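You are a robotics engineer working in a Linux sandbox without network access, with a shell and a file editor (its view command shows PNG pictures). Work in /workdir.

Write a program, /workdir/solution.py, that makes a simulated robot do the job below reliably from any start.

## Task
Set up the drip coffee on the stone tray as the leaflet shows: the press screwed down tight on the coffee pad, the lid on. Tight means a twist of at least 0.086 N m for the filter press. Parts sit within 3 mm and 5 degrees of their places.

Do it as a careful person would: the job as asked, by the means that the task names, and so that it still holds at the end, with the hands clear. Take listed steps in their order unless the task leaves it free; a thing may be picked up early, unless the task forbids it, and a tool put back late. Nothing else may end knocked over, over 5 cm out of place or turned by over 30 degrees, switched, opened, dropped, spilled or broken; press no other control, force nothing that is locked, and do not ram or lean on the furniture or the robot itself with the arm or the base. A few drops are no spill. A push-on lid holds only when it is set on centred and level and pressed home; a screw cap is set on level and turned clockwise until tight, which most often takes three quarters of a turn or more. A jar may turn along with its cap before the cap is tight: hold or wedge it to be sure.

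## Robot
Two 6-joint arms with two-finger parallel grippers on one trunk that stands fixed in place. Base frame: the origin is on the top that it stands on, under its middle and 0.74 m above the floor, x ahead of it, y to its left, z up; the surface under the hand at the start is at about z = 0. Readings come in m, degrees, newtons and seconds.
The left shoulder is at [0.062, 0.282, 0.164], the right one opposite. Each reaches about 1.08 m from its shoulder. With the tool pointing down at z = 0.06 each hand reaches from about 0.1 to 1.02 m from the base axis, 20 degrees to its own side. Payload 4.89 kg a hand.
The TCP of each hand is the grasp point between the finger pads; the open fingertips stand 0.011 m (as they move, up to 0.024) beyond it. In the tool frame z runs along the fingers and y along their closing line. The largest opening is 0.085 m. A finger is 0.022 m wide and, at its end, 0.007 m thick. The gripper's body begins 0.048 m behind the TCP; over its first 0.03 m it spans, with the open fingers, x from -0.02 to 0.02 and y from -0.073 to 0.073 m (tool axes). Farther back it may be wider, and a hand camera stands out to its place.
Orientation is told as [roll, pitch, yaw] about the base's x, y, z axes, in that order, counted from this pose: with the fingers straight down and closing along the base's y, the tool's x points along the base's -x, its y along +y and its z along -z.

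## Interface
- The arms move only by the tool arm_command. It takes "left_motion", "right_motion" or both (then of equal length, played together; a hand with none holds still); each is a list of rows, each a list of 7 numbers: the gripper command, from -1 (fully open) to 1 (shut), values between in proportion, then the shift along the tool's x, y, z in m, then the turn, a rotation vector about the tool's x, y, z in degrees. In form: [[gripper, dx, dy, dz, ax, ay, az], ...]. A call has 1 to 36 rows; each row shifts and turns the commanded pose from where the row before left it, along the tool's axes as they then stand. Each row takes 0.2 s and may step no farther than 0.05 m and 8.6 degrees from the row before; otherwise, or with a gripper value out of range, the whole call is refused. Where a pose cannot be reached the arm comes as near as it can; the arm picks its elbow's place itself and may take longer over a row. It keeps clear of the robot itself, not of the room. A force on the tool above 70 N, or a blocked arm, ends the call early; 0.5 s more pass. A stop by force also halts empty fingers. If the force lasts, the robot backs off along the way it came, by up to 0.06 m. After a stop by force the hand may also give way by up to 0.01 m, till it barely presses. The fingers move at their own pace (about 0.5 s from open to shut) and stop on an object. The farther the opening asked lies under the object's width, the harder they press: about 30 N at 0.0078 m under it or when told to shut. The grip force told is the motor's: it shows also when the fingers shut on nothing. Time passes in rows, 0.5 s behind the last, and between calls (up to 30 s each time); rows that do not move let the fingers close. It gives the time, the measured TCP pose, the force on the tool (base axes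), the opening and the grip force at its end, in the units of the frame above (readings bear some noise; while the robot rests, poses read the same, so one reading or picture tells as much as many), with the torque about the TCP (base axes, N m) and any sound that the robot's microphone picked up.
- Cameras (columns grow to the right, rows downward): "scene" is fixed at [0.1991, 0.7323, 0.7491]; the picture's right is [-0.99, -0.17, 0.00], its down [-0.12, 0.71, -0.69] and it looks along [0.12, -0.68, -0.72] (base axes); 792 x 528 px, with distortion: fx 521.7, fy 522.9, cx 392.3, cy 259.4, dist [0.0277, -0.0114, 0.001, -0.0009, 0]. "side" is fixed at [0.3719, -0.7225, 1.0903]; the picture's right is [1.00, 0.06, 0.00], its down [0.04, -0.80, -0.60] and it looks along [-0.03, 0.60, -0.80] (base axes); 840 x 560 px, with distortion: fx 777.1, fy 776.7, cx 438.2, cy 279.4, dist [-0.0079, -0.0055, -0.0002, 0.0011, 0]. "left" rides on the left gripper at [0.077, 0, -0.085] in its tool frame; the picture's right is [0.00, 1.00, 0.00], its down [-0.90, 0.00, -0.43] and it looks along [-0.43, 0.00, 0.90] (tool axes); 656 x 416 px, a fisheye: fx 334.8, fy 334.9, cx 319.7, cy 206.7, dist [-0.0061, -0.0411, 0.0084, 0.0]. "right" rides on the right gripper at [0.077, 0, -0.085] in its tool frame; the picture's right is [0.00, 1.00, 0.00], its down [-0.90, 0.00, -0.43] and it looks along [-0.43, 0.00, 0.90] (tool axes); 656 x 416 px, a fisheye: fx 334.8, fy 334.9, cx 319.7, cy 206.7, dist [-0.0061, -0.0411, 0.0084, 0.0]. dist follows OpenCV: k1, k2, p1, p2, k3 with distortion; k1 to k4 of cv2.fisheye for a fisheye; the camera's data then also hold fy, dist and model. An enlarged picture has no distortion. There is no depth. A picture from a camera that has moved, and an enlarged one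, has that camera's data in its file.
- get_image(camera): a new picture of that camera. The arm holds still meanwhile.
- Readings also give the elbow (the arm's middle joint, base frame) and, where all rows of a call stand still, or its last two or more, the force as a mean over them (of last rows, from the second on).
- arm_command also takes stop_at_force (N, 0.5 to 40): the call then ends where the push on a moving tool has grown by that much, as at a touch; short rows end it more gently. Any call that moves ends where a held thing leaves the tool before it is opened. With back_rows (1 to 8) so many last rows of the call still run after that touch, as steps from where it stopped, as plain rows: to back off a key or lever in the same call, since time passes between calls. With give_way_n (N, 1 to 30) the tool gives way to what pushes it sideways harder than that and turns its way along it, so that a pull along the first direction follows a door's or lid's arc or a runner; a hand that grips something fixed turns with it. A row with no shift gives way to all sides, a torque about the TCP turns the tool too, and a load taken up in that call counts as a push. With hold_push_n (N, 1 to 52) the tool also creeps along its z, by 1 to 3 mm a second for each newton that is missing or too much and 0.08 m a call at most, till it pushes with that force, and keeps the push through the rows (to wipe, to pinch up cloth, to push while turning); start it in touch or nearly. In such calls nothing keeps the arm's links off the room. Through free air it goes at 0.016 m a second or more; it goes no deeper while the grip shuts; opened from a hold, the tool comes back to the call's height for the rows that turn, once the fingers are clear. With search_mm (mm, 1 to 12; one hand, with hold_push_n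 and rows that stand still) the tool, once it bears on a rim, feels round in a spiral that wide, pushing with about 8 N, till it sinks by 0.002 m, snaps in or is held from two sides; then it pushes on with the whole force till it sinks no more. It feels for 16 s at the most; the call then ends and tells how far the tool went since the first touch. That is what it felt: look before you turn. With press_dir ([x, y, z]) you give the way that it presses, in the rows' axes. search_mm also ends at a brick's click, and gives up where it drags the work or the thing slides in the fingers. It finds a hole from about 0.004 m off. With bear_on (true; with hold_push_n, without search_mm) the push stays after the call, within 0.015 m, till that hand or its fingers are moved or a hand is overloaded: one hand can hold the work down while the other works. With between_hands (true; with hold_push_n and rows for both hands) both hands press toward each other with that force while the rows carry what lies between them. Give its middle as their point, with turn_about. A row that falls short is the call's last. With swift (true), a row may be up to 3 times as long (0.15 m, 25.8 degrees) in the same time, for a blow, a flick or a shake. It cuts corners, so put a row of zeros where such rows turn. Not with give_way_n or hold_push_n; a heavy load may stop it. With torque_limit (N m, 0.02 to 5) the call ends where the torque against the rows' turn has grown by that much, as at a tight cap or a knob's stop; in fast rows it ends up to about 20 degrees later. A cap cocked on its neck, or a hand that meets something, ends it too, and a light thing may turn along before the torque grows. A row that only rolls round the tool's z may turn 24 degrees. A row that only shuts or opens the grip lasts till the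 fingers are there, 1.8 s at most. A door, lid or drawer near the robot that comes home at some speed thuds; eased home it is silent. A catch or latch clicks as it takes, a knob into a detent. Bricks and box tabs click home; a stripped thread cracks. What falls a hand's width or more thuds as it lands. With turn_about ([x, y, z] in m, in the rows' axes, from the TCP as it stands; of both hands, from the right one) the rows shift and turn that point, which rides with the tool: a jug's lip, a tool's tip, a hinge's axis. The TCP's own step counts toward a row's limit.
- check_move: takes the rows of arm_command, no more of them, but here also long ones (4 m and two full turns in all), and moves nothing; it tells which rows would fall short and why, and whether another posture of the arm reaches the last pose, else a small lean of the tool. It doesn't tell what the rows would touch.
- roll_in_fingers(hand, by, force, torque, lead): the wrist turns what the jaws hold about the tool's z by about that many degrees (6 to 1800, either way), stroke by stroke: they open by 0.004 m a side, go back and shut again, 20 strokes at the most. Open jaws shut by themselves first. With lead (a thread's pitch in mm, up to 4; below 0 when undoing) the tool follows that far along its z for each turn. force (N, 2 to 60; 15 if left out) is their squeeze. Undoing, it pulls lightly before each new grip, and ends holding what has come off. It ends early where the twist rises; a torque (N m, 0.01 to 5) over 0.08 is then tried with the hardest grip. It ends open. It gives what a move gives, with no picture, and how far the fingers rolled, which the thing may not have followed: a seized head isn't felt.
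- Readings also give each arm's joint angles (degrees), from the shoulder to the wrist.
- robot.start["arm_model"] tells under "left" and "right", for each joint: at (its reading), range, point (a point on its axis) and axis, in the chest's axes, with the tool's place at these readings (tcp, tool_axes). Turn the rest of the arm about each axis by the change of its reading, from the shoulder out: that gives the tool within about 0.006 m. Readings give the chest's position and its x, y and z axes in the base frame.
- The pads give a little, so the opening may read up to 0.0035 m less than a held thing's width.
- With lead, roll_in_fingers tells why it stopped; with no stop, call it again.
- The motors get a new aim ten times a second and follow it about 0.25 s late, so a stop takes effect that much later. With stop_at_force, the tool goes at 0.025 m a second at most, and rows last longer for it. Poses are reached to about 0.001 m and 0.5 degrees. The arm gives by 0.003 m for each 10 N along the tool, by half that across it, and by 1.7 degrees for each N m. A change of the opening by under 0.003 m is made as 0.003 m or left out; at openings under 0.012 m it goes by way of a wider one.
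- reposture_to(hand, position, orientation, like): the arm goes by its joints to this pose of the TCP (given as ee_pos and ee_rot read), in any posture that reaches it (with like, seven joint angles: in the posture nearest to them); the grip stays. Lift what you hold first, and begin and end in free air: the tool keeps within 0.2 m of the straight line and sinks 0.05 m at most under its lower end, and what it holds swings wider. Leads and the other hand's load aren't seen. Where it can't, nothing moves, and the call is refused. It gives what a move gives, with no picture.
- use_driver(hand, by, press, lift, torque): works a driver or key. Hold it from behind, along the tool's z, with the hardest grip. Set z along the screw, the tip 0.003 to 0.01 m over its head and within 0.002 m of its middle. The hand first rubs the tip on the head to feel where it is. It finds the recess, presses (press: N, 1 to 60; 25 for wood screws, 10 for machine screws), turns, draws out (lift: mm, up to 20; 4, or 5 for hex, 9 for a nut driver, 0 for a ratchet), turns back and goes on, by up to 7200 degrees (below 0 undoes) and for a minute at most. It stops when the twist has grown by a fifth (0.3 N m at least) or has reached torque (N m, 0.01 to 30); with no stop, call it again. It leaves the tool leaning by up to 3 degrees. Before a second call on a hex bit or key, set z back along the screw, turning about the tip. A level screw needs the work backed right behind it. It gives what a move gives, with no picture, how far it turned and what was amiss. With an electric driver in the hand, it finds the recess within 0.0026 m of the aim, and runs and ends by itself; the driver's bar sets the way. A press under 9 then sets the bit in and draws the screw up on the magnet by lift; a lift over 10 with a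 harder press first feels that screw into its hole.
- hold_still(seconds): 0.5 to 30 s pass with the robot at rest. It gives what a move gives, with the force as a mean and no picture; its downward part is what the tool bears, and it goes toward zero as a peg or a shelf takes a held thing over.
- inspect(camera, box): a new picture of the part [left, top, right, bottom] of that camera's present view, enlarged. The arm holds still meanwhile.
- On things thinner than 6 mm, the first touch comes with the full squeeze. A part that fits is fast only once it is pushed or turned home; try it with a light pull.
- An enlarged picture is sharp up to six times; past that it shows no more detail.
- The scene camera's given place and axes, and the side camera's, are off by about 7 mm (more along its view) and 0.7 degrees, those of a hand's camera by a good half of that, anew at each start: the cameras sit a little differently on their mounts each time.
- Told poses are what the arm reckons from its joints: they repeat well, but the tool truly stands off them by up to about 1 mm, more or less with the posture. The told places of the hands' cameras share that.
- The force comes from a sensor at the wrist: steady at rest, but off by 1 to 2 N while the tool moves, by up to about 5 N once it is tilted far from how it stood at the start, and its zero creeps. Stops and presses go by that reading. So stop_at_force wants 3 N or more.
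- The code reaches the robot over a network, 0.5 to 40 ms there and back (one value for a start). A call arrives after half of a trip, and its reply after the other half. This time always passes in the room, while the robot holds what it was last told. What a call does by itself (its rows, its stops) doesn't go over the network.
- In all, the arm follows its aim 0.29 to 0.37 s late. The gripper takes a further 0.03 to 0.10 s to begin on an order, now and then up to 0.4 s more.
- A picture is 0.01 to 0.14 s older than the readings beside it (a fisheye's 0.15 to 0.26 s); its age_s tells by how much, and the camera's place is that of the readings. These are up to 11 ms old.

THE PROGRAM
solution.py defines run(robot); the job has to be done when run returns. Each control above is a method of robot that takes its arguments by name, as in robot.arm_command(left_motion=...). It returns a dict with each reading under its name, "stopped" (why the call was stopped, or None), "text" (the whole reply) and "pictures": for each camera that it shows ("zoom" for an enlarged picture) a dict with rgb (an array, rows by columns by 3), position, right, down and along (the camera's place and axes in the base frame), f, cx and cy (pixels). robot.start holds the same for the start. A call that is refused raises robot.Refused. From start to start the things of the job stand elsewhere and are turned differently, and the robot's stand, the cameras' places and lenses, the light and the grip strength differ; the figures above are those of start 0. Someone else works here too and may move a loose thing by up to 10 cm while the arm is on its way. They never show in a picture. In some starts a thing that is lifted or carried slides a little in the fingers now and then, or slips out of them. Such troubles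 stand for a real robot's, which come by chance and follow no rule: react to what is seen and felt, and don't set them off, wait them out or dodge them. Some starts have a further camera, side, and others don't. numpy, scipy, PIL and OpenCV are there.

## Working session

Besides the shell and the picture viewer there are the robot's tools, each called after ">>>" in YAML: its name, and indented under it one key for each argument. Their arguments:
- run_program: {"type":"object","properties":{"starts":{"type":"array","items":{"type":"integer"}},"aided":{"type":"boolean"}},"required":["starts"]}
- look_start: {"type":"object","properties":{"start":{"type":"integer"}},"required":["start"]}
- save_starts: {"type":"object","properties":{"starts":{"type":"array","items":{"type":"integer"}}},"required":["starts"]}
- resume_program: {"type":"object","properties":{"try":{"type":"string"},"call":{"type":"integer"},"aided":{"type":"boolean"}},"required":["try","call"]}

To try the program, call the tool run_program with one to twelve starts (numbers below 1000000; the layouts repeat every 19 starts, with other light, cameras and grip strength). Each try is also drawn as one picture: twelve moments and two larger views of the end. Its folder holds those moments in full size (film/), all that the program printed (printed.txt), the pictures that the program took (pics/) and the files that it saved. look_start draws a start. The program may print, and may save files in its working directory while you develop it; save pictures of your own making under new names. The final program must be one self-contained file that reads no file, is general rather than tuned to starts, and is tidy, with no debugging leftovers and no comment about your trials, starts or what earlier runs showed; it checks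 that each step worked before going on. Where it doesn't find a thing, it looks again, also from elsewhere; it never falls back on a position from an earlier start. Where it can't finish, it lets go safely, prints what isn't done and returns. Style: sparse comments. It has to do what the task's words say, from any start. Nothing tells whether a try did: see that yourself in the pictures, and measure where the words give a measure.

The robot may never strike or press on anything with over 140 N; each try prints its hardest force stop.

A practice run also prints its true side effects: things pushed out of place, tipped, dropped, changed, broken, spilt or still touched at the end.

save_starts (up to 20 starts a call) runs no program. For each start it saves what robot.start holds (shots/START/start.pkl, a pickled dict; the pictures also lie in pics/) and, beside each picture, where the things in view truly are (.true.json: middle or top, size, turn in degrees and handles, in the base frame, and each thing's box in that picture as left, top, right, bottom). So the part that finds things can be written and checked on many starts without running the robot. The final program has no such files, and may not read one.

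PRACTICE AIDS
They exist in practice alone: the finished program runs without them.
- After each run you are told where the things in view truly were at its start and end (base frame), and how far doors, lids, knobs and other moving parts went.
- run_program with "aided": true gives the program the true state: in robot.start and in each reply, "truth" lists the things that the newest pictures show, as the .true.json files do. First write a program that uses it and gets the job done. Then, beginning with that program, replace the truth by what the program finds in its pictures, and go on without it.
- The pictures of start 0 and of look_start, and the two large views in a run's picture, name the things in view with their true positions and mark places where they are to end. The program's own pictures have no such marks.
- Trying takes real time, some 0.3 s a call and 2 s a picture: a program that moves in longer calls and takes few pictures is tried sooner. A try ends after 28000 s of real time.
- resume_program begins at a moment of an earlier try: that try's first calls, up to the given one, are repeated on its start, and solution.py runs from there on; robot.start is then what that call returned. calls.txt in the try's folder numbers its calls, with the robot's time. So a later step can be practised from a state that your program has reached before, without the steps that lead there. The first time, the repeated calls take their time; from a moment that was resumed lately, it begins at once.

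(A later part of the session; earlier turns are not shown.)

```bash
cd /workdir && cat dev/p3_vision.py
```

```text
# ---------------------------------------------------------------- pictures

def camera_frame(shot):
    axes = np.stack([shot['right'], shot['down'], shot['along']], 1)
    return frame(Rotation.from_matrix(axes).as_matrix(), shot['position'])


def bend(lens, angle):
    """Distance from the picture's centre, in focal lengths, of a ray at this angle."""
    if 'dist' not in lens:
        return np.tan(np.minimum(angle, 1.5))
    angle = np.minimum(angle, 1.3)
    return angle * np.polyval([*lens['dist'][::-1], 1], angle ** 2)


def to_pixels(lens, points):
    radius = np.maximum(np.hypot(points[..., 0], points[..., 1]), 1e-9)
    scale = bend(lens, np.arctan2(radius, points[..., 2])) / radius
    return points[..., :2] * scale[..., None] * [lens['f'], lens.get('fy', lens['f'])] + [lens['cx'], lens['cy']]


def to_rays(lens, pixels):
    flat = (pixels - [lens['cx'], lens['cy']]) / [lens['f'], lens.get('fy', lens['f'])]
    radius = np.maximum(np.linalg.norm(flat, axis=1), 1e-9)
    angles = np.linspace(0, 1.3, 2000)
    angle = np.interp(radius, bend(lens, angles), angles)
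    return np.c_[flat * (np.sin(angle) / radius)[:, None], np.cos(angle)]


def edge_points(image, blur):
    """Sub-pixel edge points, and their normals, which point to the brighter side."""
    smooth = cv2.GaussianBlur(np.sqrt(image + 8), (0, 0), blur)
    gx, gy = cv2.Scharr(smooth, -1, 1, 0) / 32, cv2.Scharr(smooth, -1, 0, 1) / 32
    xx, xy, yy = (gx * gx).sum(2), (gx * gy).sum(2), (gy * gy).sum(2)
    strength = np.sqrt((xx + yy + np.hypot(xx - yy, 2 * xy)) / 2)
    angle = np.arctan2(*(cv2.GaussianBlur(v, (0, 0), 1.2) for v in (2 * xy, xx - yy))) / 2
    nx, ny = np.cos(angle), np.sin(angle)
    rows, columns = np.indices(strength.shape, dtype=np.float32)
    behind, before, after, beyond = (cv2.remap(strength, columns + s * nx, rows + s * ny, cv2.INTER_CUBIC,
                                               borderMode=cv2.BORDER_REPLICATE) for s in (-2.2, -1, 1, 2.2))
    foot = np.minimum(behind, beyond)
    sharp = strength - 1.7 * foot > 2.5 * np.percentile(strength, 35) + 0.008
    ridge = sharp & (strength > before) & (strength >= after)
    offset = (after - before)[ridge] / (2 * (2 * strength - before - after)[ridge])
    normals = np.c_[nx[ridge], ny[ridge]].astype(float)
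    rise = np.where((gx.sum(2) * nx + gy.sum(2) * ny)[ridge] > 0, 1, -1)
    return np.c_[columns[ridge], rows[ridge]] + offset[:, None] * normals, normals * rise[:, None]


class View:
    """A hand camera's picture, with its edges as rays in the camera's frame."""

    def __init__(self, shot, tool, mount, seat):
        self.lens, self.tool, self.mount, self.seat = shot, tool, mount, seat
        self.image = shot['rgb'].astype(np.float32)
        pixels, normals = edge_points(self.image, 0.7 if 'dist' in shot else 1.1)
        self.rays = to_rays(shot, pixels)
        self.across = unit(np.cross(self.rays, to_rays(shot, pixels + normals[:, ::-1] * [0.5, -0.5])))

    @cached_property
    def tree(self):
        return KDTree(np.concatenate([np.c_[self.rays, way * TWIST * self.across] for way in (1, -1)]))

    @property
    def camera(self):
        return self.tool @ self.mount @ self.seat

    def pixels(self, points):
        return to_pixels(self.lens, apply(inverse(self.camera), points))

    def sample(self, spots):
        """The colour at each pixel; NaN outside the picture."""
        where = [spots[..., 1].ravel(), spots[..., 0].ravel()]
        channels = [map_coordinates(self.image[..., c], where, order=1, cval=np.nan) for c in range(3)]
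        return np.stack(channels, -1).reshape(*spots.shape[:-1], 3)

    def on_level(self, pose, height, which=slice(None)):
        """Edges cast on a level of the pose's frame: points, and the normals of their planes of sight."""
        camera = inverse(pose) @ self.camera
        rays = self.rays[which] @ camera[:3, :3].T
        reach = (height - camera[2, 3]) / np.minimum(rays[:, 2], -0.05)
        return camera[:2, 3] + rays[:, :2] * reach[:, None], self.across[which] @ camera[:3, :3].T


# ---------------------------------------------------------------- round things

SECTORS = 72
GRAIN = 0.3 * MM


def misfit(view, pose, circle, which):
    """The edges' distances from the circle, across the line of sight."""
    points, normals = view.on_level(pose, circle.height, which)
    return (np.hypot(*points.T) - circle.radius) * np.hypot(*normals.T[:2])


def edges_along(view, pose, circle, reach, parallel, among=None):
    """The edges within reach that run along the circle, nearest first, and their sectors."""
    among = np.arange(len(view.rays)) if among is None else among
    points, normals = view.on_level(pose, circle.height, among)
    radius, scale = np.hypot(*points.T) + 1e-9, np.hypot(*normals.T[:2]) + 1e-9
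    distance = np.abs(radius - circle.radius) * scale
    outward = (points * normals[:, :2]).sum(1) / (radius * scale)
    good = np.flatnonzero((distance < reach) & (np.abs(outward) > parallel) & (outward * circle.bright <= 0)
                          & (np.sign(outward) * normals[:, 2] < circle.rise))
    good = good[np.argsort(distance[good])]
    return among[good], np.arctan2(*points[good].T) / (2 * np.pi) * SECTORS // 1


def nearest_edges(view, pose, circle, reach, among):
    edges, sectors = edges_along(view, pose, circle, reach, 0.97, among)
    return edges[np.unique(sectors, return_index=True)[1]]


def centres(views, pose, circles, span, cell):
    """Likely places in the pose's plane, best first: each edge votes for the circles' centre."""
    bins = np.arange(-span - cell / 2, span + cell, cell)
    votes = np.zeros((len(bins) - 1,) * 2, np.float32)
    for view, circle in product(views, circles):
        points, normals = view.on_level(pose, circle.height)
        spokes = circle.radius * normals[:, :2] / (np.hypot(*normals.T[:2])[:, None] + 1e-9)
        for way in (circle.bright,) if circle.bright else (1, -1):
            votes += np.histogram2d(*(points + way * spokes)[-way * normals[:, 2] < circle.rise].T, [bins, bins])[0]
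    votes = cv2.GaussianBlur(votes, (0, 0), 1) - cv2.GaussianBlur(votes, (0, 0), 3)
    peaks = np.argwhere((votes == cv2.dilate(votes, np.ones((5, 5)))) & (votes > 0))
    for peak in peaks[np.argsort(-votes[tuple(peaks.T)])]:
        yield pose @ shift(*(bins[peak] + cell / 2))


class Fit:
    """Lays a part's circles on a view's edges. Its state is the pose's change, in units of the slack."""

    def __init__(self, view, circles, pose, slack):
        self.view, self.circles = view, circles
        self.rim = shift(z=circles[0].height)
        self.pose, self.slack = pose, np.array([*slack, 0], float)
        self.near = [edges_along(view, pose, circle, 0.01, 0.7)[0] for circle in self.circles]

    def at(self, state):
        return stepped(self.pose @ self.rim, np.r_[state, 0] * self.slack) @ inverse(self.rim)

    def linear(self, state, chosen):
        """The chosen edges' distances from their circles, and how these change with the state."""
        poses = [self.at(state + step) for step in np.r_[np.zeros((1, 5)), 0.01 * np.eye(5)]]
        errors = np.array([np.concatenate([misfit(self.view, pose, circle, which)
                                           for circle, which in zip(self.circles, chosen)]) for pose in poses])
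        return errors[0], (errors[1:] - errors[0]).T * 100

    def matches(self, state, reach):
        pose = self.at(state)
        return [nearest_edges(self.view, pose, circle, reach, near) for circle, near in zip(self.circles, self.near)]

    def settle(self, state, reaches):
        """The best state near the given one, and the share of each circle that the edges bear out."""
        for reach in reaches:
            error, slope = (part / reach for part in self.linear(state, self.matches(state, reach)))
            weighted = 4 * slope.T / (1 + 6 * error ** 2)
            state = state - np.linalg.solve(weighted @ slope + np.eye(5), weighted @ error + state)
        return state, np.array([len(edges) / SECTORS for edges in self.matches(state, reaches[-1])])

    def leads(self, trials=3000, keep=3):
        """Promising states: each trial passes the circles through five edges drawn at random."""
        chosen = [edges_along(self.view, self.pose, circle, 0.006, 0.95, near)[0][::2]
                  for circle, near in zip(self.circles, self.near)]
        error, slope = (part.astype(np.float32) / GRAIN for part in self.linear(np.zeros(5), chosen))
        if len(error) < 20:
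            return []
        drawn = np.random.default_rng(0).integers(len(error), size=(trials, 5))
        rows = slope[drawn]
        states = -np.linalg.solve(rows.mT @ rows + 0.1 * np.eye(5), rows.mT @ error[drawn][..., None])[..., 0]
        for width, count in ((2, 60), (2, 60), (1.5, 40), (1, 30), (1, 30), (0.7, 30)):
            weights = np.maximum(0, 1 - ((error + states.astype(np.float32) @ slope.T) / (1.5 * width)) ** 2) ** 2
            best = np.argsort((states ** 2).sum(1) - weights.sum(1))[:count]
            weighted = weights[best, None] * slope.T
            states = -np.linalg.solve(weighted @ slope + np.eye(5), weighted @ error[:, None])[..., 0]
        distinct = [state for i, state in enumerate(states)
                    if all(np.abs((state - other) @ slope.T).mean() > 1 for other in states[:i])]
        return distinct[:keep]


def dark_dots(view, pose, span):
    """The middles of the small holes that show on the level of the press's disc, as points in the base frame."""
    steps = np.arange(-span, span, 0.15 * MM)
    points = apply(pose, np.stack([*np.meshgrid(steps, steps), np.full((len(steps),) * 2, DISC_TOP)], -1))
    light = cv2.GaussianBlur(np.log(np.nan_to_num(view.sample(view.pixels(points)).mean(-1)) + 20), (0, 0), 3)
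    xx, yy, xy = (cv2.Sobel(light, -1, dx, dy) / 4 for dx, dy in ((2, 0), (0, 2), (1, 1)))
    hollow, oblong = (xx + yy) / 2, np.hypot((xx - yy) / 2, xy)
    return points[(hollow == cv2.dilate(hollow, np.ones((9, 9)))) & (hollow > 0.004) & (oblong < 0.35 * hollow)]


def on_holes(view, dots, pose):
    """The press's pose, refined so that its rings of holes pass through the dots, and the share that do."""
    def errors(step):
        into = inverse(stepped(pose, [*step[:3] * MM, *step[3:], 0]) @ shift(z=DISC_TOP))
        eye, points = apply(into, view.camera[:3, 3]), apply(into, dots)
        radii = np.hypot(*(eye + (points - eye) * eye[2] / (eye[2] - points[:, 2:])).T[:2])
        return np.r_[(radii - HOLE_RINGS[np.abs(radii[:, None] - HOLE_RINGS).argmin(1)]) / MM, step / 100]

    step = np.zeros(5)
    for scale in (0.6, 0.1):
        step = least_squares(errors, step, loss='cauchy', f_scale=scale, max_nfev=8).x
    return stepped(pose, [*step[:3] * MM, *step[3:], 0]), (np.abs(errors(step)[:-5]) < 0.2).sum() / HOLE_COUNT


def locate(view, part, guess, span, lift, tilt):
    """The part's pose in a close picture, and the share of its features that the picture bears out.

    It may stand span to the side of the guess, and be lifted and tilted by about the amounts given."""
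    best, most = (guess, 0), 0
    dots = dark_dots(view, guess, part.radius + span) if part is PRESS else None
    levels = [guess @ shift(z=-sunk) for sunk in np.arange(0, 3 * lift, 0.007)]
    for start in chain(levels, *(islice(centres([view], level, part.circles, span, MM), 2) for level in levels)):
        fit = Fit(view, part.circles, start, [0.006, 0.006, lift, tilt, tilt])
        for lead in [np.zeros(5), *fit.leads()]:
            state, shares = fit.settle(lead, GRAIN * np.array([3, 2, 1.5, 1, 1]))
            pose, share = on_holes(view, dots, fit.at(state)) if part is PRESS else (fit.at(state), shares.mean())
            mark = share - ((step_between(guess, pose)[2:5] / [lift, tilt, tilt]) ** 2).sum() / 100
            if mark > most:
                best, most = (pose, share), mark
    return best


def levelled(part, pose):
    """Takes a tilt of a few degrees for noise."""
    if tilt_of(pose) > 3:
        return pose
    height = part.circles[0].height
    return upright(*(apply(pose, [0, 0, height]) - [0, 0, height]), yaw_of(pose))


def ring(radius, height, count=16):
    angles = np.arange(count) * 2 * np.pi / count
    return np.c_[radius * np.cos(angles), radius * np.sin(angles), np.full(count, height)]


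def outline(part, margin=0.0):
    radius = part.radius + margin
    return np.r_[ring(radius, 0), ring(radius, part.height)]


def contrast_round(view, part, pose, corners):
    """Along the outline of a convex piece of the part: how much darker it is inside than outside."""
    hull = cv2.convexHull(view.pixels(apply(pose, corners)).astype(np.float32))[:, 0]
    hull = np.r_[hull, hull[:1]]
    run = np.r_[0, np.cumsum(np.linalg.norm(np.diff(hull, axis=0), axis=1))]
    spots = np.stack([np.interp(np.linspace(0, run[-1], 49)[1:], run, hull[:, i]) for i in range(2)], 1)
    outward = (np.roll(spots, -1, 0) - np.roll(spots, 1, 0))[:, ::-1] * [0.3, -0.3]
    outside, inside = (np.log(view.sample(spots + side * outward).mean(-1) + 15) for side in (1, -1))
    contrast = np.clip(np.nan_to_num(outside - inside) / 0.3, -1, 1)
    if part is CHAMBER:
        mouth = view.pixels(apply(pose, ring(part.radius + MM, part.height))).astype(np.float32)
        contrast[[cv2.pointPolygonTest(mouth, tuple(spot), False) > 0 for spot in spots]] = 0
    return contrast


def turned_to_match(view, part, pose):
    """The pose, turned about its axis so that the part's black pieces lie where the view shows them; or None."""
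    def score(yaw):
        return np.mean([contrast_round(view, part, pose @ turn(z=yaw), piece) for piece in part.dark])

    best = max(range(-90, 90, 3), key=score)
    yaws = best + np.arange(-6, 6.1, 0.5)
    scores = np.array([score(yaw) for yaw in yaws])
    weights = np.maximum(scores - 0.7 * scores.max(), 0)
    return pose @ turn(z=yaws @ weights / weights.sum()) if scores.max() > 0.1 else None


def squared_up(views, tray):
    """The tray's pose, turned about its ring so that its sides lie on edges in the views; or None."""
    yaws = np.arange(-90, 90, 0.5)
    votes = np.zeros(len(yaws))
    for view in views:
        points, normals = view.on_level(tray, TRAY_SIZE[2])
        near = np.linalg.norm(points, axis=1) < np.hypot(*TRAY_SIZE[:2]) / 2
        points, normals = points[near], normals[near, :2] / np.hypot(*normals[near].T[:2])[:, None]
        for i, yaw in enumerate(yaws):
            axes = turn(z=yaw)[:2, :2]
            inset = (np.abs(points @ axes) - TRAY_SIZE[:2] / 2) / 0.002
            votes[i] += (np.exp(-inset ** 2) * (np.abs(normals @ axes) > 0.99)).sum()
    return tray @ turn(z=yaws[np.argmax(votes)]) if votes.max() > 4 * np.median(votes) + 20 else None


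def mount_from(sightings):
    """Where the camera really sits, from views of the tray's ring; also the ring's place and the misfit."""
    seen = [apply(inverse(view.tool @ view.mount) @ pose, [0, 0, TRAY.height]) for view, pose in sightings]

    def misses(state):
        mount = stepped(np.eye(4), state[:6])
        places = [apply(view.tool @ mount, point) for (view, _), point in zip(sightings, seen)]
        return (np.array(places) - [*state[6:], TRAY.height]) / MM

    def errors(state):
        return np.r_[(misses(state) * [1, 1, 0.5]).ravel(), state[:3] * 30, state[3:6] * 0.3]

    state = least_squares(errors, [0] * 6 + list(sightings[0][1][:2, 3]), x_scale='jac').x
    return stepped(np.eye(4), state[:6]), state[6:], np.abs(misses(state)).max() * MM


# ---------------------------------------------------------------- the table from above

def tints(view, points):
    """Brightness, redness and blueness at the points, as logarithms, against the table's."""
    table = np.array(list(product(np.arange(0.1, 0.45, 0.02), np.arange(-0.4, 0.5, 0.02), [0])))
    ratio = np.log((view.sample(view.pixels(points)) + 5) / (np.nanmedian(view.sample(view.pixels(table)), 0) + 5))
    return ratio @ np.array([[0, 1, 0], [1, -1, 0], [0, -1, 1]]).T


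def find_leaflet(views):
    """The pose of the middle of the leaflet's foot, with x pointing under it, or None."""
    depth, width, height = LEAFLET_SIZE
    slope = np.array([depth, 0, height]) / np.hypot(depth, height)
    along, up = np.linspace(-0.45, 0.45, 8) * width, np.linspace(0.02, 0.12, 4)

    def border(inset):
        foot = [inset * (slope if inset > 0 else np.array([1, 0, 0])) + [0, y, 0] for y in along]
        return foot + [s * slope + [0, side * (width / 2 - inset), 0] for s in up for side in (1, -1)]

    best, spans = np.array([0.55, 0, 0]), np.array([0.25, 0.5, 20])
    for counts, inset in (((26, 34, 7), 0.025), ((9, 9, 9), 0.01), ((9, 9, 9), 0.004)):
        trials = best + np.array(list(product(*(np.linspace(-1, 1, n) for n in counts)))) * spans
        poses = np.array([upright(x, y, 0, yaw) for x, y, yaw in trials])
        points = np.einsum('nij,skj->nski', poses[:, :3, :3], [border(inset), border(-inset)])
        seen = np.array([tints(view, points + poses[:, None, None, :3, 3]) for view in views])
        paper = np.where(seen[..., 0] > -0.5, np.clip(seen[..., 2] / 0.1, 0, 1), np.nan)
        score = np.nan_to_num(paper[:, :, 0] - paper[:, :, 1]).mean(2).sum(0)
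        best, spans = trials[np.argmax(score)], 2.5 * spans / np.array(counts)
    return upright(best[0], best[1], 0, best[2]) if score.max() > 0.3 else None


def find_parts(views, parts, is_free):
    """Where the parts stand on the table, as far as the views tell."""
    sightings = []
    for part in parts:
        spots = filter(is_free, centres(views, upright(0.3, 0.05), part.rims, 0.65, 2 * MM))
        for spot in islice(spots, 10):
            marks = []
            for view in views:
                fit = Fit(view, part.rims, spot, [2 * MM, 2 * MM, 0, 0, 0])
                state, shares = fit.settle(np.zeros(5), MM * np.array([5, 3, 2, 1.4, 0.9]))
                pose = fit.at(state)
                tint = np.median(tints(view, apply(pose, ring(*part.patch))), 0)
                odd = np.nan_to_num(np.linalg.norm((tint - part.tint) / [0.7, 0.1, 0.12]), nan=9)
                marks.append((shares.mean() + shares.max()) / 2 / (1 + odd ** 2 / 3))
            sightings.append((np.mean(sorted(marks)[-2:]), part, spot))
    found = {}
    for mark, part, spot in sorted(sightings, key=lambda sighting: -sighting[0]):
        if mark > 0.2 and part not in found and all(
                apart(spot, at) > part.radius + other.radius - 0.005 for other, at in found.items()):
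            found[part] = spot
    return found


# ---------------------------------------------------------------- parts in any position

TWIST = 0.02  # the weight of an edge's direction against its place


def spots_for(views, circles, rests):
    """Likely poses, best first: each rest is a pose that may be shifted over the table. Each edge votes."""
    cell = 3 * MM
    bins = np.arange(-0.15, 0.75, cell), np.arange(-0.7, 0.8, cell)
    peaks = []
    for rest in rests:
        spots = []
        for view in views:
            eye = view.camera[:3, 3]
            rays, normals = np.array([view.rays, view.across])[:, ::2] @ view.camera[:3, :3].T
            spokes = unit(normals - np.outer(normals @ rest[:3, 2], rest[:3, 2]))
            for circle, way in product(circles, (1, -1)):
                rim = apply(rest, [0, 0, circle.height]) + way * circle.radius * spokes
                spots.append(eye + rays * (rim[:, 2:] - eye[2]) / np.minimum(rays[:, 2:], -0.05) - rim)
        votes = np.histogram2d(*np.concatenate(spots).T[:2], bins)[0]
        votes = cv2.GaussianBlur(votes, (0, 0), 0.8) - cv2.GaussianBlur(votes, (0, 0), 2.5)
        for i, j in np.argwhere((votes == cv2.dilate(votes, np.ones((7, 7)))) & (votes > 0.15 * votes.max())):
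            peaks.append((votes[i, j], bins[0][i] + cell / 2, bins[1][j] + cell / 2, rest))
    return (shift(x, y) @ rest for _, x, y, rest in sorted(peaks, key=lambda peak: -peak[0]))


def contour(shape, eye):
    """Points and tangents of the circles, and of the wall's outline as seen from the eye."""
    points, wall = [ring(circle.radius, circle.height, 36) for circle in shape.circles], shape.wall
    tangents = [np.cross([0, 0, 1], each) for each in points]
    for side in (1, -1) * (wall is not None):
        angle = np.arctan2(eye[1], eye[0]) + side * np.arccos(min(1, wall[0, 0] / np.hypot(*eye[:2])))
        points.append(wall[:, [0, 0, 1]] * [np.cos(angle), np.sin(angle), 1])
        tangents.append(np.gradient(points[-1], axis=0))
    return np.concatenate(points), np.concatenate(tangents)


def laid_on(views, shape, pose):
    """The share of the contour that lies on edges in the views, at the best pose near the given one; and that pose."""
    for reach in (0.016, 0.012, 0.009, 0.007, 0.005, 0.004, 0.004):
        rows, shares = [], []
        for view in views:
            into = inverse(view.camera) @ pose
            points, tangents = contour(shape, inverse(into)[:3, 3])
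            at = apply(into, points)
            across = unit(np.cross(at, tangents @ into[:3, :3].T))
            gaps, edges = view.tree.query(np.c_[unit(at), TWIST * across], distance_upper_bound=reach)
            met = gaps < reach
            normals = view.across[edges[met] % len(view.rays)]
            errors, normals = (at[met] * normals).sum(1), normals @ into[:3, :3]
            rows.append(np.c_[normals, np.radians(np.cross(points[met], normals)), errors] / MM)
            shares.append(met.mean())
        *slope, error = np.concatenate(rows).T
        weighted = slope / (1 + (error / (150 * reach)) ** 2)
        stiffness = np.diag([1e6] * 3 + [0.3] * 3)
        pose = stepped(pose, -np.linalg.solve(weighted @ np.transpose(slope) + stiffness, weighted @ error))
    heading = np.degrees(np.arctan2(pose[1, 2], pose[0, 2]))
    return np.mean(sorted(shares)[-3:]), upright(*pose[:3, 3], heading) @ turn(y=tilt_of(pose))


def likely_poses(views, shape, levels, is_free, trials):
    """Shares and poses, best first, of the shape resting on one of the levels."""
    rests = [shift(z=level) @ rest for level in levels for rest in shape.rests]
    spots = islice(filter(is_free, spots_for(views, shape.circles, rests)), trials)
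    return sorted((laid_on(views, shape, spot) for spot in spots), key=lambda fit: -fit[0])
```

```bash
cd /workdir && cat dev/debug.py dev/build.sh dev/lg.sh dev/offline.py dev/tip.py dev/tipfix.py; ls runs | tail -20
```

```text
# ================= dev only =================
import sys, pickle as _pk, time as _time, traceback as _tb, warnings as _w
np.set_printoptions(precision=4,suppress=True,linewidth=200)
_NAMES=dict(zip(STACK,['stone tray','warming bowl','coffee glass','filter plate','filter chamber','coffee pad','filter press','filter lid']))
_S=dict(truth={},t=0,n=0,log=None,rec=[],pic=0,states={})
def _log(*a):
    print(f"[{_S['n']:3d} {_S['t']:6.1f}]",*a,file=_S['log'],flush=True)
def _p(P): return 'None' if P is None else '(%.1f %.1f %.1f y%.1f t%.1f)'%(*(P[:3,3]*1000),yaw_of(P),tilt_of(P))
def _true(part):
    t=_S['truth'].get(_NAMES[part])
    return '' if not t else 'true(%.0f %.0f %.0f y%.0f t%s)'%(t['centre'][0]*1000,t['centre'][1]*1000,t['foot_top_z'][0]*1000,t['yaw'],t.get('tilt'))
class _Robot:
    def __init__(s,r): s._r=r; s.start=r.start; s.Refused=r.Refused
    def __getattr__(s,n):
        f=getattr(s._r,n)
        def g(**k):
            _S['n']+=1; o=f(**k); _S['t']=o.get('time_s',_S['t'])
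            for t in o.get('truth') or []:
                old=_S['truth'].get(t['name']); _S['truth'][t['name']]=t; job=_S.get('job')
                if old and job and not any(l and _NAMES[l[0]]==t['name'] for l in job.planner.load.values()) and (np.abs(np.subtract(old['centre'],t['centre'])).max()>0.0015 or abs((old.get('tilt') or 0)-(t.get('tilt') or 0))>1):
                    _log('   MOVED',n,t['name'],[round(1000*x) for x in old['centre']],'->',[round(1000*x) for x in t['centre']],'t',t.get('tilt'),'y',t.get('yaw'))
            if n in('get_image','inspect'): _S['pic']=_S['n']
            if o.get('stopped'): _log('   STOP',o['stopped'].split(';')[0].replace('stopped in ','').replace('the force on the tool changed by as much as was asked','touch')[:90],[(len(k[h+'_motion']),o[h+'_ee_pos'][2],o[h+'_wrist_force']) for h in SIDE if h+'_motion' in k])
            if n=='check_move' and 'fall short' in o['text']: _log('   check:',o['text'][:200].replace('\n',' '))
            for w in('click','crack','thud','snap'):
                if w in o.get('text',''): _log('   SOUND',[l for l in o['text'].split('\n') if w in l])
            if n=='hold_still' and sys._getframe(2).f_code.co_name=='turn_press': _log('   rest',[(o[h+'_torque'][2],o[h+'_wrist_force']) for h in SIDE])
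            return o
        return g
def _dump(v): return dict(pic=v.pic,tool=v.tool,mount=v.mount.copy(),seat=v.seat,lens={k:x for k,x in v.lens.items() if k!='rgb'})
_pic=Rig.picture
def _picture(s,h,pts=None):
    v=_pic(s,h,pts); v.pic=_S['pic']; _S['view']=v; return v
Rig.picture=_picture
_meas=Job.measure
def _measd(s,part,guess,*a,**k):
    _S['shares']=[]; t0=_time.process_time(); r=_meas(s,part,guess,*a,**k); hand=s.hand
    who=sys._getframe(1).f_code.co_name; who=sys._getframe(2).f_code.co_name if who=='look' else who
    _S['rec'].append(dict(kind=who,part=part.name,view=_dump(_S['view']),guess=guess,pose=r,truth=dict(_S['truth']),opening=s.rig.opening(hand),args=a))
    _log(f"look {who}",hand[0],part.name,_p(r),_S['shares'],_true(part)); return r
Job.measure=_measd
def _state(s):
    r=s.rig
    _S['states'][_S['n']]=dict(offset={h:m.copy() for h,m in r.offset.items()},mount={h:m.copy() for h,m in r.mount.items()},seat=r.seat,jaws=dict(r.jaws),lens={h:{k:(x[...,:0] if k=='rgb' else x) for k,x in l.items()} for h,l in r.lens.items()},
        places={p.name:m.copy() for p,m in s.places.items()},stacked=[p.name for p in s.stacked],hand=s.hand,leaflet=s.room.leaflet,tight=s.tight)
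    _pk.dump(_S['states'],open('states.pkl','wb')); _pk.dump(_S['rec'],open('rec.pkl','wb'))
def _mark(name):
    f=getattr(Job,name)
    def g(s,*a): _S['job']=s; _state(s); _log('====',name,a[0].name if a else ''); return f(s,*a)
    setattr(Job,name,g)
_mark('add'); _mark('screw_press'); _mark('straighten')
_loc=locate
def locate(*a,**k):
    r=_loc(*a,**k); _S.setdefault('shares',[]).append(round(float(r[1]),2)); return r
_mf=mount_from
def mount_from(s):
    r=_mf(s); _log('mount',step_between(np.eye(4),r[0]),r[1],'miss %.2f'%(r[2]*1000),len(s),_true(TRAY)); return r
_sp=Job.spot_parts
def _spot(s,views,parts):
    r=_sp(s,views,parts); _S['rec'].append(dict(kind='survey',views=[_dump(v) for v in views],parts=[p.name for p in parts],truth=dict(_S['truth']),leaflet=s.room.leaflet))
    _log('spot',len(views),'views; leaflet',_p(s.room.leaflet))
    for p in parts: _log('    ',p.name,_p(s.places[p]) if p in r else None,_true(p))
    return r
Job.spot_parts=_spot
def _trace(cls,name,fmt=lambda s,a,r:''):
    f=getattr(cls,name)
    def g(s,*a,**k):
        t0=_time.process_time()
        try: r=f(s,*a,**k)
        except Trouble as e: _log(name,'TROUBLE',e); raise
        m=fmt(s,a,r)
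        dt=_time.process_time()-t0
        if m is not None: _log(name,m,'cpu%.1f'%dt if dt>3 else '')
        return r
    setattr(cls,name,g)
_trace(Job,'fault',lambda s,a,r:f'{a[0].name} {r:.2f} target {_p(s.target(a[0]))}')
_trace(Job,'grasps',lambda s,a,r:f'{a[0].name} {len(r)} '+(f'{r[0][0]} {_p(r[0][2]@DOWN)}' if r else ''))
_trace(Job,'holds',lambda s,a,r:f'{len(r)} '+(f'{r[0][0]} z={r[0][1][:3,2]} x={r[0][1][:3,0]} low {r[0][2]}' if r else ''))
_trace(Job,'check_tray',lambda s,a,r:_p(s.places[TRAY])+_true(TRAY))
for _n in('search','recover','put_aside','screw_press','turn_press','stand_up'): _trace(Job,_n)
_trace(Job,'hoists',lambda s,a,r:f'{a[0].name} {len(r)} '+(f'{r[0][0]} z={r[0][1][:3,2]} x={r[0][1][:3,0]}' if r else ''))
_lp=likely_poses
def likely_poses(views,shape,*a):
    r=_lp(views,shape,*a); _S['views']=views; _log('   likely',len(views),'fallen' if shape.wall is not None else 'standing',*['%.2f %s'%(s,_p(p)) for s,p in r[:2]]); return r
_ex=Job.examine
def _examine(s,part,lead):
    _S['views']=[]; r=_ex(s,part,lead); _log('examine',part.name,'lead',_p(lead),'->',_p(r),_true(part))
    _S['rec'].append(dict(kind='examine',part=part.name,views=[_dump(v) for v in _S['views']],lead=lead,result=r,truth=dict(_S['truth']),leaflet=s.room.leaflet,places={p.name:m.copy() for p,m in s.places.items()},stacked=[p.name for p in s.stacked])); return r
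Job.examine=_examine
_send=Rig.send
def _sendd(s,h,poses,*a,**k):
    r=_send(s,h,poses,*a,**k)
    if r=='it fell short': _log('   SHORT',len(poses),_p(poses[-1]@DOWN),_p(s.pose(h)@DOWN),s.readings['text'][:700].replace('\n',' | '))
    return r
Rig.send=_sendd
for _n in('pick_up','set_down','straighten'): _trace(Job,_n,lambda s,a,r:None)
_trace(Planner,'bring',lambda s,a,r:None if r else f'no way {a[0]} {_p(a[1]@DOWN)}')
_trace(Rig,'grip',lambda s,a,r:f'{a[0][0]} {a[1]:.4f} -> {r:.4f} F{s.read(a[0],"grip_force")} f{s.read(a[0],"wrist_force")}' if a[1]<r-0.002 else None)
_run=run
def run(robot):
    _S['log']=open('log.txt','w')
    for t in robot.start.get('truth') or []: _S['truth'][t['name']]=t
    try: _run(_Robot(robot))
    except Exception: _log(_tb.format_exc()); print(_tb.format_exc()[-900:])
    _log('end cpu',_time.process_time()); _pk.dump(_S['rec'],open('rec.pkl','wb'))
#!/bin/sh
# build.sh [dev]
cd /workdir/dev
python3 - "$@" <<'P'
import sys
parts=[open(f).read().strip('\n') for f in ('p1_geom.py','p0_parts.py','p3_vision.py','p2_rig.py','p4_job.py')]
s='\n\n\n'.join(parts)+'\n'
for extra in sys.argv[1:]: s+=open(extra+'.py').read()
open('../solution.py','w').write(s); compile(s,'s','exec'); print(len(s.split('\n')),'lines')
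P
#!/bin/sh
# lg.sh run [pattern-to-keep]
for d in /workdir/runs/$1*; do echo "## $(basename $d)"; grep -E "${2:-.}" $d/log.txt | sed 's/np.float64//g' | cut -c1-${W:-150}; done
# offline Job without a robot
exec(open('/workdir/dev/data.py').read()); exec(open('/workdir/dev/p2_rig.py').read()); exec(open('/workdir/dev/p4_job.py').read())
class FakeRig:
    def __init__(s):
        s.aim={h:posture(h,PARKED)[0] for h in SIDE}; s.jaws={h:OPEN for h in SIDE}; s.legs=[]
    def opening(s,h): return s.jaws[h]
    def pose(s,h): return s.aim[h]
    def balls(s,h): return arm_balls(h,s.aim[h],s.jaws[h])
    def allows(s,h,legs): return True
    def travel(s,h,legs,pace=1): s.aim[h]=legs[-1](1); s.legs.append((h,legs))
def job_at(run,n=None,name=None):
    st=pickle.load(open(run+'/states.pkl','rb'))
    if n is None: n=[k for k,v in st.items() if v['stacked'][-1]==name][0]
    st=st[n]; j=Job.__new__(Job); j.rig=FakeRig(); j.room=Room(); j.planner=Planner(j.rig,j.room); j.places=j.room.places
    j.places.update({PART[k]:v for k,v in st['places'].items()}); j.stacked=[PART[k] for k in st['stacked']]; j.hand=st['hand']; j.room.leaflet=st['leaflet']; j.tight=False
    return j

def _tip(job,part,lean,rng,z):
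    rig,pl=job.rig,job.planner
    global grasp_on
    g=grasp_on; grasp_on=lambda p,s=1,l=0:g(p,s,-25)
    try: hand=job.pick_up(part)
    finally: grasp_on=g
    for _ in range(3000):
        x,y,yaw=rng.uniform(.12,.48),rng.uniform(-.35,.45),rng.uniform(-180,180)
        if job.room.gap(np.array([[x,y,.01,0]]))<0.06: continue
        tool=shift(x,y,z)@turn(z=yaw)@DOWN@turn(y=lean)
        if pl.clearance(hand,tool,OPEN,pl.load[hand])>0.006 and pl.work_at(hand,tool): break
    else: job.put_aside(hand); raise Trouble('no tip spot')
    job.note_release(hand); rig.grip(hand,OPEN); rig.rest(1); rig.go(hand,shift(z=.1)@rig.aim[hand]); rig.rest(3)

def _build(job):
    rng=np.random.default_rng(int(job.places[TRAY][0,3]*1e6)); _S['job']=job
    for part,lean,z in ((CHAMBER,66,.055),(PRESS,88,.066),(LID,93,.08)):
        _state(job); _log('==== tip',part.name); job.failures=0
        try: _tip(job,part,lean,rng,z)
        except Trouble as e:
            print(part.name,'tip:',e)
            for h in SIDE:
                if job.planner.load[h] and isinstance(e,Slipped): job.note_release(h)
        _state(job); _log('==== fix',part.name); tilts=[]
        for job.failures in range(1,4):
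            try:
                job.recover(); job.search(part); tilts.append(_S['truth'][_NAMES[part]]['tilt']); job.approach(part); break
            except Trouble as e:
                print(part.name,e)
                if isinstance(e,Lost): break
                for h in SIDE:
                    if job.planner.load[h] and isinstance(e,Slipped): job.note_release(h)
        print(part.name,tilts,'->',_S['truth'][_NAMES[part]]['tilt'])
    _state(job)
Job.build=_build
017_start35
017_start36
017_start37
018_start36
018_start39
018_start45
018_start47
019_start21
019_start25
019_start29
019_start30
019_start32
019_start34
020_start36
020_start39
020_start45
021_start20
021_start22
021_start24
021_start27
```

```bash
cd /workdir && dev/build.sh debug && W=190 dev/lg.sh 021_start20 '.' | sed -n '/==== tip press/,$p' | head -70
```

```text
1713 lines
[138  212.1] ==== tip press
[138  212.1] grasps press 20 left (393.8 12.0 55.3 y0.0 t25.0) 
[143  219.3] look approach l press (405.4 12.8 -0.5 y-84.9 t0.1) [0.84] true(405 13 0 y90 t0)
[143  219.3] grasps press 20 left (404.5 23.0 54.8 y-84.9 t25.0) 
[149  226.9] look approach l press (405.2 12.6 -0.5 y-90.4 t0.3) [0.88] true(405 13 0 y90 t0)
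[149  226.9] grasps press 20 left (405.3 22.8 54.8 y-90.4 t25.0) 
[154  233.8] look take_hold l press (405.4 12.8 -0.5 y-89.7 t0.3) [0.87] true(405 13 0 y90 t0)
[156  236.3] grip l 0.0000 -> 0.0067 F30.0 f[1.7 1.3 2.4] 
[160  241.7] look check_load l press (405.3 12.6 104.6 y-90.4 t0.2) [0.85] true(405 13 105 y90 t0)
[165  253.1]    MOVED arm_command filter press [140, -256, 68] -> [147, -281, 13] t 117 y -66.0
[168  260.4] ==== fix press
[170  265.4] recover  
[170  265.4] bring no way left (189.9 -269.9 190.9 y166.5 t8.0) 
[170  265.4] bring no way left (99.5 -184.0 190.9 y-73.5 t8.0) 
[170  265.4] bring no way left (70.3 -305.2 190.9 y46.5 t8.0) 
[170  265.4] bring no way left (49.9 -236.2 190.9 y-13.5 t8.0) 
[170  265.4] bring no way left (169.5 -200.8 190.9 y-133.5 t8.0) 
[170  265.4] bring no way left (121.8 -325.0 190.9 y91.5 t8.0) 
[170  265.4] bring no way left (-38.0 207.0 616.3 y-80.0 t0.0) 
[170  265.4] bring no way left (-38.0 207.0 616.3 y-80.0 t0.0) 
[170  265.4] search TROUBLE the left arm has no clear way back
[172  267.4] recover  
[172  267.4] bring no way left (189.9 -269.9 190.9 y166.5 t8.0) 
[172  267.4] bring no way left (99.5 -184.0 190.9 y-73.5 t8.0) 
[172  267.4] bring no way left (70.3 -305.2 190.9 y46.5 t8.0) 
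[172  267.4] bring no way left (49.9 -236.2 190.9 y-13.5 t8.0) 
[172  267.4] bring no way left (169.5 -200.8 190.9 y-133.5 t8.0) 
[172  267.4] bring no way left (121.8 -325.0 190.9 y91.5 t8.0) 
[172  267.4] bring no way left (-38.0 207.0 616.3 y-80.0 t0.0) 
[172  267.4] bring no way left (-38.0 207.0 616.3 y-80.0 t0.0) 
[172  267.4] search TROUBLE the left arm has no clear way back
[174  269.3] recover  
[174  269.3] bring no way left (189.9 -269.9 190.9 y166.5 t8.0) 
[174  269.3] bring no way left (99.5 -184.0 190.9 y-73.5 t8.0) 
[174  269.3] bring no way left (70.3 -305.2 190.9 y46.5 t8.0) 
[174  269.3] bring no way left (49.9 -236.2 190.9 y-13.5 t8.0) 
[174  269.3] bring no way left (169.5 -200.8 190.9 y-133.5 t8.0) 
[174  269.3] bring no way left (121.8 -325.0 190.9 y91.5 t8.0) 
[174  269.3] bring no way left (-38.0 207.0 616.3 y-80.0 t0.0) 
[174  269.3] bring no way left (-38.0 207.0 616.3 y-80.0 t0.0) 
[174  269.3] search TROUBLE the left arm has no clear way back
[174  269.3] ==== tip lid
[174  269.3] grasps lid 28 left (148.3 30.0 48.0 y180.0 t25.0) 
[174  269.3] bring no way left (148.3 30.0 130.0 y180.0 t25.0) 
[174  269.3] bring no way left (147.9 32.7 130.0 y-165.0 t25.0) 
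[174  269.3] bring no way left (146.9 35.1 130.0 y-150.0 t25.0) 
[174  269.3] bring no way left (145.3 37.3 130.0 y-135.0 t25.0) 
[174  269.3] bring no way left (143.1 38.9 130.0 y-120.0 t25.0) 
[174  269.3] bring no way left (140.7 39.9 130.0 y-105.0 t25.0) 
[174  269.3] bring no way left (147.9 27.3 130.0 y165.0 t25.0) 
[174  269.3] bring no way left (138.0 40.3 130.0 y-90.0 t25.0) 
[174  269.3] bring no way left (146.9 24.9 130.0 y150.0 t25.0) 
[174  269.3] bring no way left (135.3 39.9 130.0 y-75.0 t25.0) 
[174  269.3] bring no way left (130.7 22.7 130.0 y45.0 t25.0) 
[174  269.3] bring no way left (140.7 20.1 130.0 y105.0 t25.0) 
[174  269.3] bring no way left (132.9 38.9 130.0 y-60.0 t25.0) 
[174  269.3] bring no way left (145.3 22.7 130.0 y135.0 t25.0) 
[174  269.3] bring no way left (-38.0 207.0 616.3 y-80.0 t0.0) 
[174  269.3] bring no way left (-38.0 207.0 616.3 y-80.0 t0.0) 
[174  269.3] pick_up TROUBLE the left arm has no clear way back
[174  269.3] ==== fix lid
[176  271.8] recover  
[176  271.8] bring no way left (210.0 31.2 186.9 y-179.1 t8.0) 
[176  271.8] bring no way left (101.0 91.8 186.9 y-59.1 t8.0) 
[176  271.8] bring no way left (103.0 -32.9 186.9 y60.9 t8.0) 
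[176  271.8] bring no way left (66.0 28.8 186.9 y0.9 t8.0) 
[176  271.8] bring no way left (173.0 92.9 186.9 y-119.1 t8.0) 
[176  271.8] bring no way left (157.7 -39.2 186.9 y105.9 t8.0) 
[176  271.8] bring no way left (-38.0 207.0 616.3 y-80.0 t0.0) 
[176  271.8] bring no way left (-38.0 207.0 616.3 y-80.0 t0.0) 
```

>>> run_program:
  starts: [200,201,202,203,204,205]
  aided: true

```text
start 200: the program ran to its end; ended at 673 s after 460 calls; force stops 0; side effects: none; picture: runs/022_start200/film.png
truly, at the start (base frame, m): stone tray middle [0.253, 0.189, 0.01], turned -166.0 degrees; warming bowl middle [0.366, 0.357, 0.025], turned -178.0 degrees; coffee glass middle [0.429, 0.184, 0.043], turned 52.0 degrees; filter plate middle [0.357, 0.496, 0.009], turned -65.0 degrees; filter chamber middle [0.309, -0.096, 0.029], turned -33.0 degrees; coffee pad middle [0.186, 0.364, 0.007], turned -59.0 degrees; filter lid middle [0.221, 0.009, 0.019], turned 91.0 degrees; filter press middle [0.454, 0.072, 0.023], turned -179.0 degrees; leaflet middle [0.641, 0.235, 0.133], turned -91.0 degrees
truly, at the end (base frame, m): stone tray middle [0.253, 0.189, 0.01], turned -166.0 degrees; warming bowl middle [0.254, 0.189, 0.039], turned 157.0 degrees; coffee glass middle [0.254, 0.189, 0.068], turned 47.0 degrees; filter plate middle [0.254, 0.189, 0.112], turned -132.0 degrees; filter chamber middle [0.254, 0.188, 0.134], turned 13.0 degrees; coffee pad middle [0.254, 0.188, 0.122], turned -67.0 degrees; filter lid middle [0.254, 0.188, 0.175], turned 125.0 degrees; filter press middle [0.254, 0.188, 0.152], turned -172.0 degrees
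no hand can get at the press
no hand can get at the press
the drip coffee is set up

start 201: the program ran to its end; ended at 584 s after 404 calls; force stops 0; side effects: none; picture: runs/022_start201/film.png
truly, at the start (base frame, m): stone tray middle [0.352, 0.162, 0.01], turned 89.0 degrees; warming bowl middle [0.347, 0.373, 0.025], turned 138.0 degrees; coffee glass middle [0.334, -0.151, 0.043], turned -169.0 degrees; filter plate middle [0.348, 0.529, 0.009], turned -169.0 degrees; filter chamber middle [0.281, -0.011, 0.029], turned -79.0 degrees; coffee pad middle [0.181, 0.153, 0.007], turned -126.0 degrees; filter lid middle [0.164, -0.153, 0.019], turned 58.0 degrees; filter press middle [0.115, 0.065, 0.023], turned 137.0 degrees; leaflet middle [0.612, 0.198, 0.133], turned -83.0 degrees
truly, at the end (base frame, m): stone tray middle [0.352, 0.162, 0.01], turned 89.0 degrees; warming bowl middle [0.353, 0.162, 0.039], turned 108.0 degrees; coffee glass middle [0.353, 0.163, 0.068], turned -140.0 degrees; filter plate middle [0.353, 0.163, 0.112], turned 119.0 degrees; filter chamber middle [0.352, 0.162, 0.134], turned -91.0 degrees; coffee pad middle [0.352, 0.162, 0.122], turned -118.0 degrees; filter lid middle [0.353, 0.161, 0.175], turned 109.0 degrees; filter press middle [0.352, 0.162, 0.152], turned 163.0 degrees
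the drip coffee is set up

start 202: the program ran to its end; ended at 608 s after 423 calls; force stops 0; side effects: none; picture: runs/022_start202/film.png
truly, at the start (base frame, m): stone tray middle [0.364, 0.164, 0.01], turned -88.0 degrees; warming bowl middle [0.537, 0.36, 0.025], turned 167.0 degrees; coffee glass middle [0.36, -0.056, 0.043], turned -122.0 degrees; filter plate middle [0.159, 0.247, 0.009], turned -112.0 degrees; filter chamber middle [0.418, -0.27, 0.029], turned -4.0 degrees; coffee pad middle [0.378, 0.425, 0.007], turned 44.0 degrees; filter lid middle [0.19, 0.102, 0.019], turned 122.0 degrees; filter press middle [0.154, -0.171, 0.023], turned 128.0 degrees; leaflet middle [0.589, -0.009, 0.133], turned -86.0 degrees
truly, at the end (base frame, m): stone tray middle [0.364, 0.164, 0.01], turned -88.0 degrees; warming bowl middle [0.364, 0.164, 0.039], turned 139.0 degrees; coffee glass middle [0.364, 0.164, 0.068], turned -90.0 degrees; filter plate middle [0.364, 0.164, 0.112], turned -141.0 degrees; filter chamber middle [0.365, 0.165, 0.134], turned 92.0 degrees; coffee pad middle [0.365, 0.165, 0.122], turned -7.0 degrees; filter lid middle [0.365, 0.165, 0.175], turned 168.0 degrees; filter press middle [0.365, 0.165, 0.152], turned 169.0 degrees
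the drip coffee is set up

start 203: the program ran to its end; ended at 656 s after 455 calls; force stops 0; side effects: none; picture: runs/022_start203/film.png
truly, at the start (base frame, m): stone tray middle [0.359, 0.167, 0.01], turned 3.0 degrees; warming bowl middle [0.468, 0.486, 0.025], turned -62.0 degrees; coffee glass middle [0.488, 0.018, 0.043], turned 122.0 degrees; filter plate middle [0.29, 0.351, 0.009], turned -21.0 degrees; filter chamber middle [0.411, -0.156, 0.029], turned 85.0 degrees; coffee pad middle [0.113, 0.242, 0.007], turned 52.0 degrees; filter lid middle [0.38, -0.035, 0.019], turned 137.0 degrees; filter press middle [0.195, 0.155, 0.023], turned -34.0 degrees; leaflet middle [0.652, 0.107, 0.133], turned -90.0 degrees
truly, at the end (base frame, m): stone tray middle [0.359, 0.167, 0.01], turned 3.0 degrees; warming bowl middle [0.36, 0.166, 0.039], turned -118.0 degrees; coffee glass middle [0.36, 0.167, 0.068], turned 125.0 degrees; filter plate middle [0.359, 0.168, 0.112], turned -57.0 degrees; filter chamber middle [0.359, 0.167, 0.134], turned 4.0 degrees; coffee pad middle [0.359, 0.168, 0.122], turned 34.0 degrees; filter lid middle [0.359, 0.168, 0.175], turned 161.0 degrees; filter press middle [0.359, 0.167, 0.152], turned -60.0 degrees
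the drip coffee is set up

start 204: the program ran to its end; ended at 768 s after 526 calls; force stops 0; side effects: none; picture: runs/022_start204/film.png
truly, at the start (base frame, m): stone tray middle [0.381, 0.138, 0.01], turned -124.0 degrees; warming bowl middle [0.394, 0.359, 0.025], turned -59.0 degrees; coffee glass middle [0.331, -0.099, 0.043], turned -150.0 degrees; filter plate middle [0.193, 0.004, 0.009], turned -87.0 degrees; filter chamber middle [0.295, -0.255, 0.029], turned -61.0 degrees; coffee pad middle [0.198, 0.359, 0.007], turned -39.0 degrees; filter lid middle [0.057, -0.097, 0.019], turned -163.0 degrees; filter press middle [0.428, -0.087, 0.023], turned 151.0 degrees; leaflet middle [0.609, 0.124, 0.133], turned -90.0 degrees
truly, at the end (base frame, m): stone tray middle [0.381, 0.138, 0.01], turned -124.0 degrees; warming bowl middle [0.381, 0.139, 0.039], turned -85.0 degrees; coffee glass middle [0.381, 0.139, 0.068], turned -114.0 degrees; filter plate middle [0.381, 0.139, 0.112], turned -72.0 degrees; filter chamber middle [0.381, 0.138, 0.134], turned 56.0 degrees; coffee pad middle [0.381, 0.139, 0.122], turned -63.0 degrees; filter lid middle [0.382, 0.139, 0.175], turned 173.0 degrees; filter press middle [0.381, 0.138, 0.152], turned 170.0 degrees
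the press is no longer seen in the right hand
the press is no longer seen in the right hand
the press is no longer seen in the right hand
the drip coffee is set up

start 205: the program ran to its end; ended at 599 s after 426 calls; force stops 0; side effects: none; picture: runs/022_start205/film.png
truly, at the start (base frame, m): stone tray middle [0.365, 0.006, 0.01], turned -173.0 degrees; warming bowl middle [0.356, 0.24, 0.025], turned -82.0 degrees; coffee glass middle [0.325, -0.198, 0.043], turned 42.0 degrees; filter plate middle [0.138, 0.248, 0.009], turned -25.0 degrees; filter chamber middle [0.163, -0.134, 0.029], turned 99.0 degrees; coffee pad middle [0.267, 0.133, 0.007], turned -1.0 degrees; filter lid middle [0.485, -0.241, 0.019], turned -96.0 degrees; filter press middle [0.139, 0.008, 0.023], turned 164.0 degrees; leaflet middle [0.634, 0.04, 0.133], turned -87.0 degrees
truly, at the end (base frame, m): stone tray middle [0.365, 0.006, 0.01], turned -173.0 degrees; warming bowl middle [0.366, 0.006, 0.039], turned -94.0 degrees; coffee glass middle [0.366, 0.006, 0.068], turned 50.0 degrees; filter plate middle [0.366, 0.006, 0.112], turned -55.0 degrees; filter chamber middle [0.365, 0.006, 0.134], turned -172.0 degrees; coffee pad middle [0.366, 0.006, 0.122], turned -19.0 degrees; filter lid middle [0.366, 0.006, 0.175], turned -88.0 degrees; filter press middle [0.365, 0.006, 0.152], turned 145.0 degrees
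the drip coffee is set up
```

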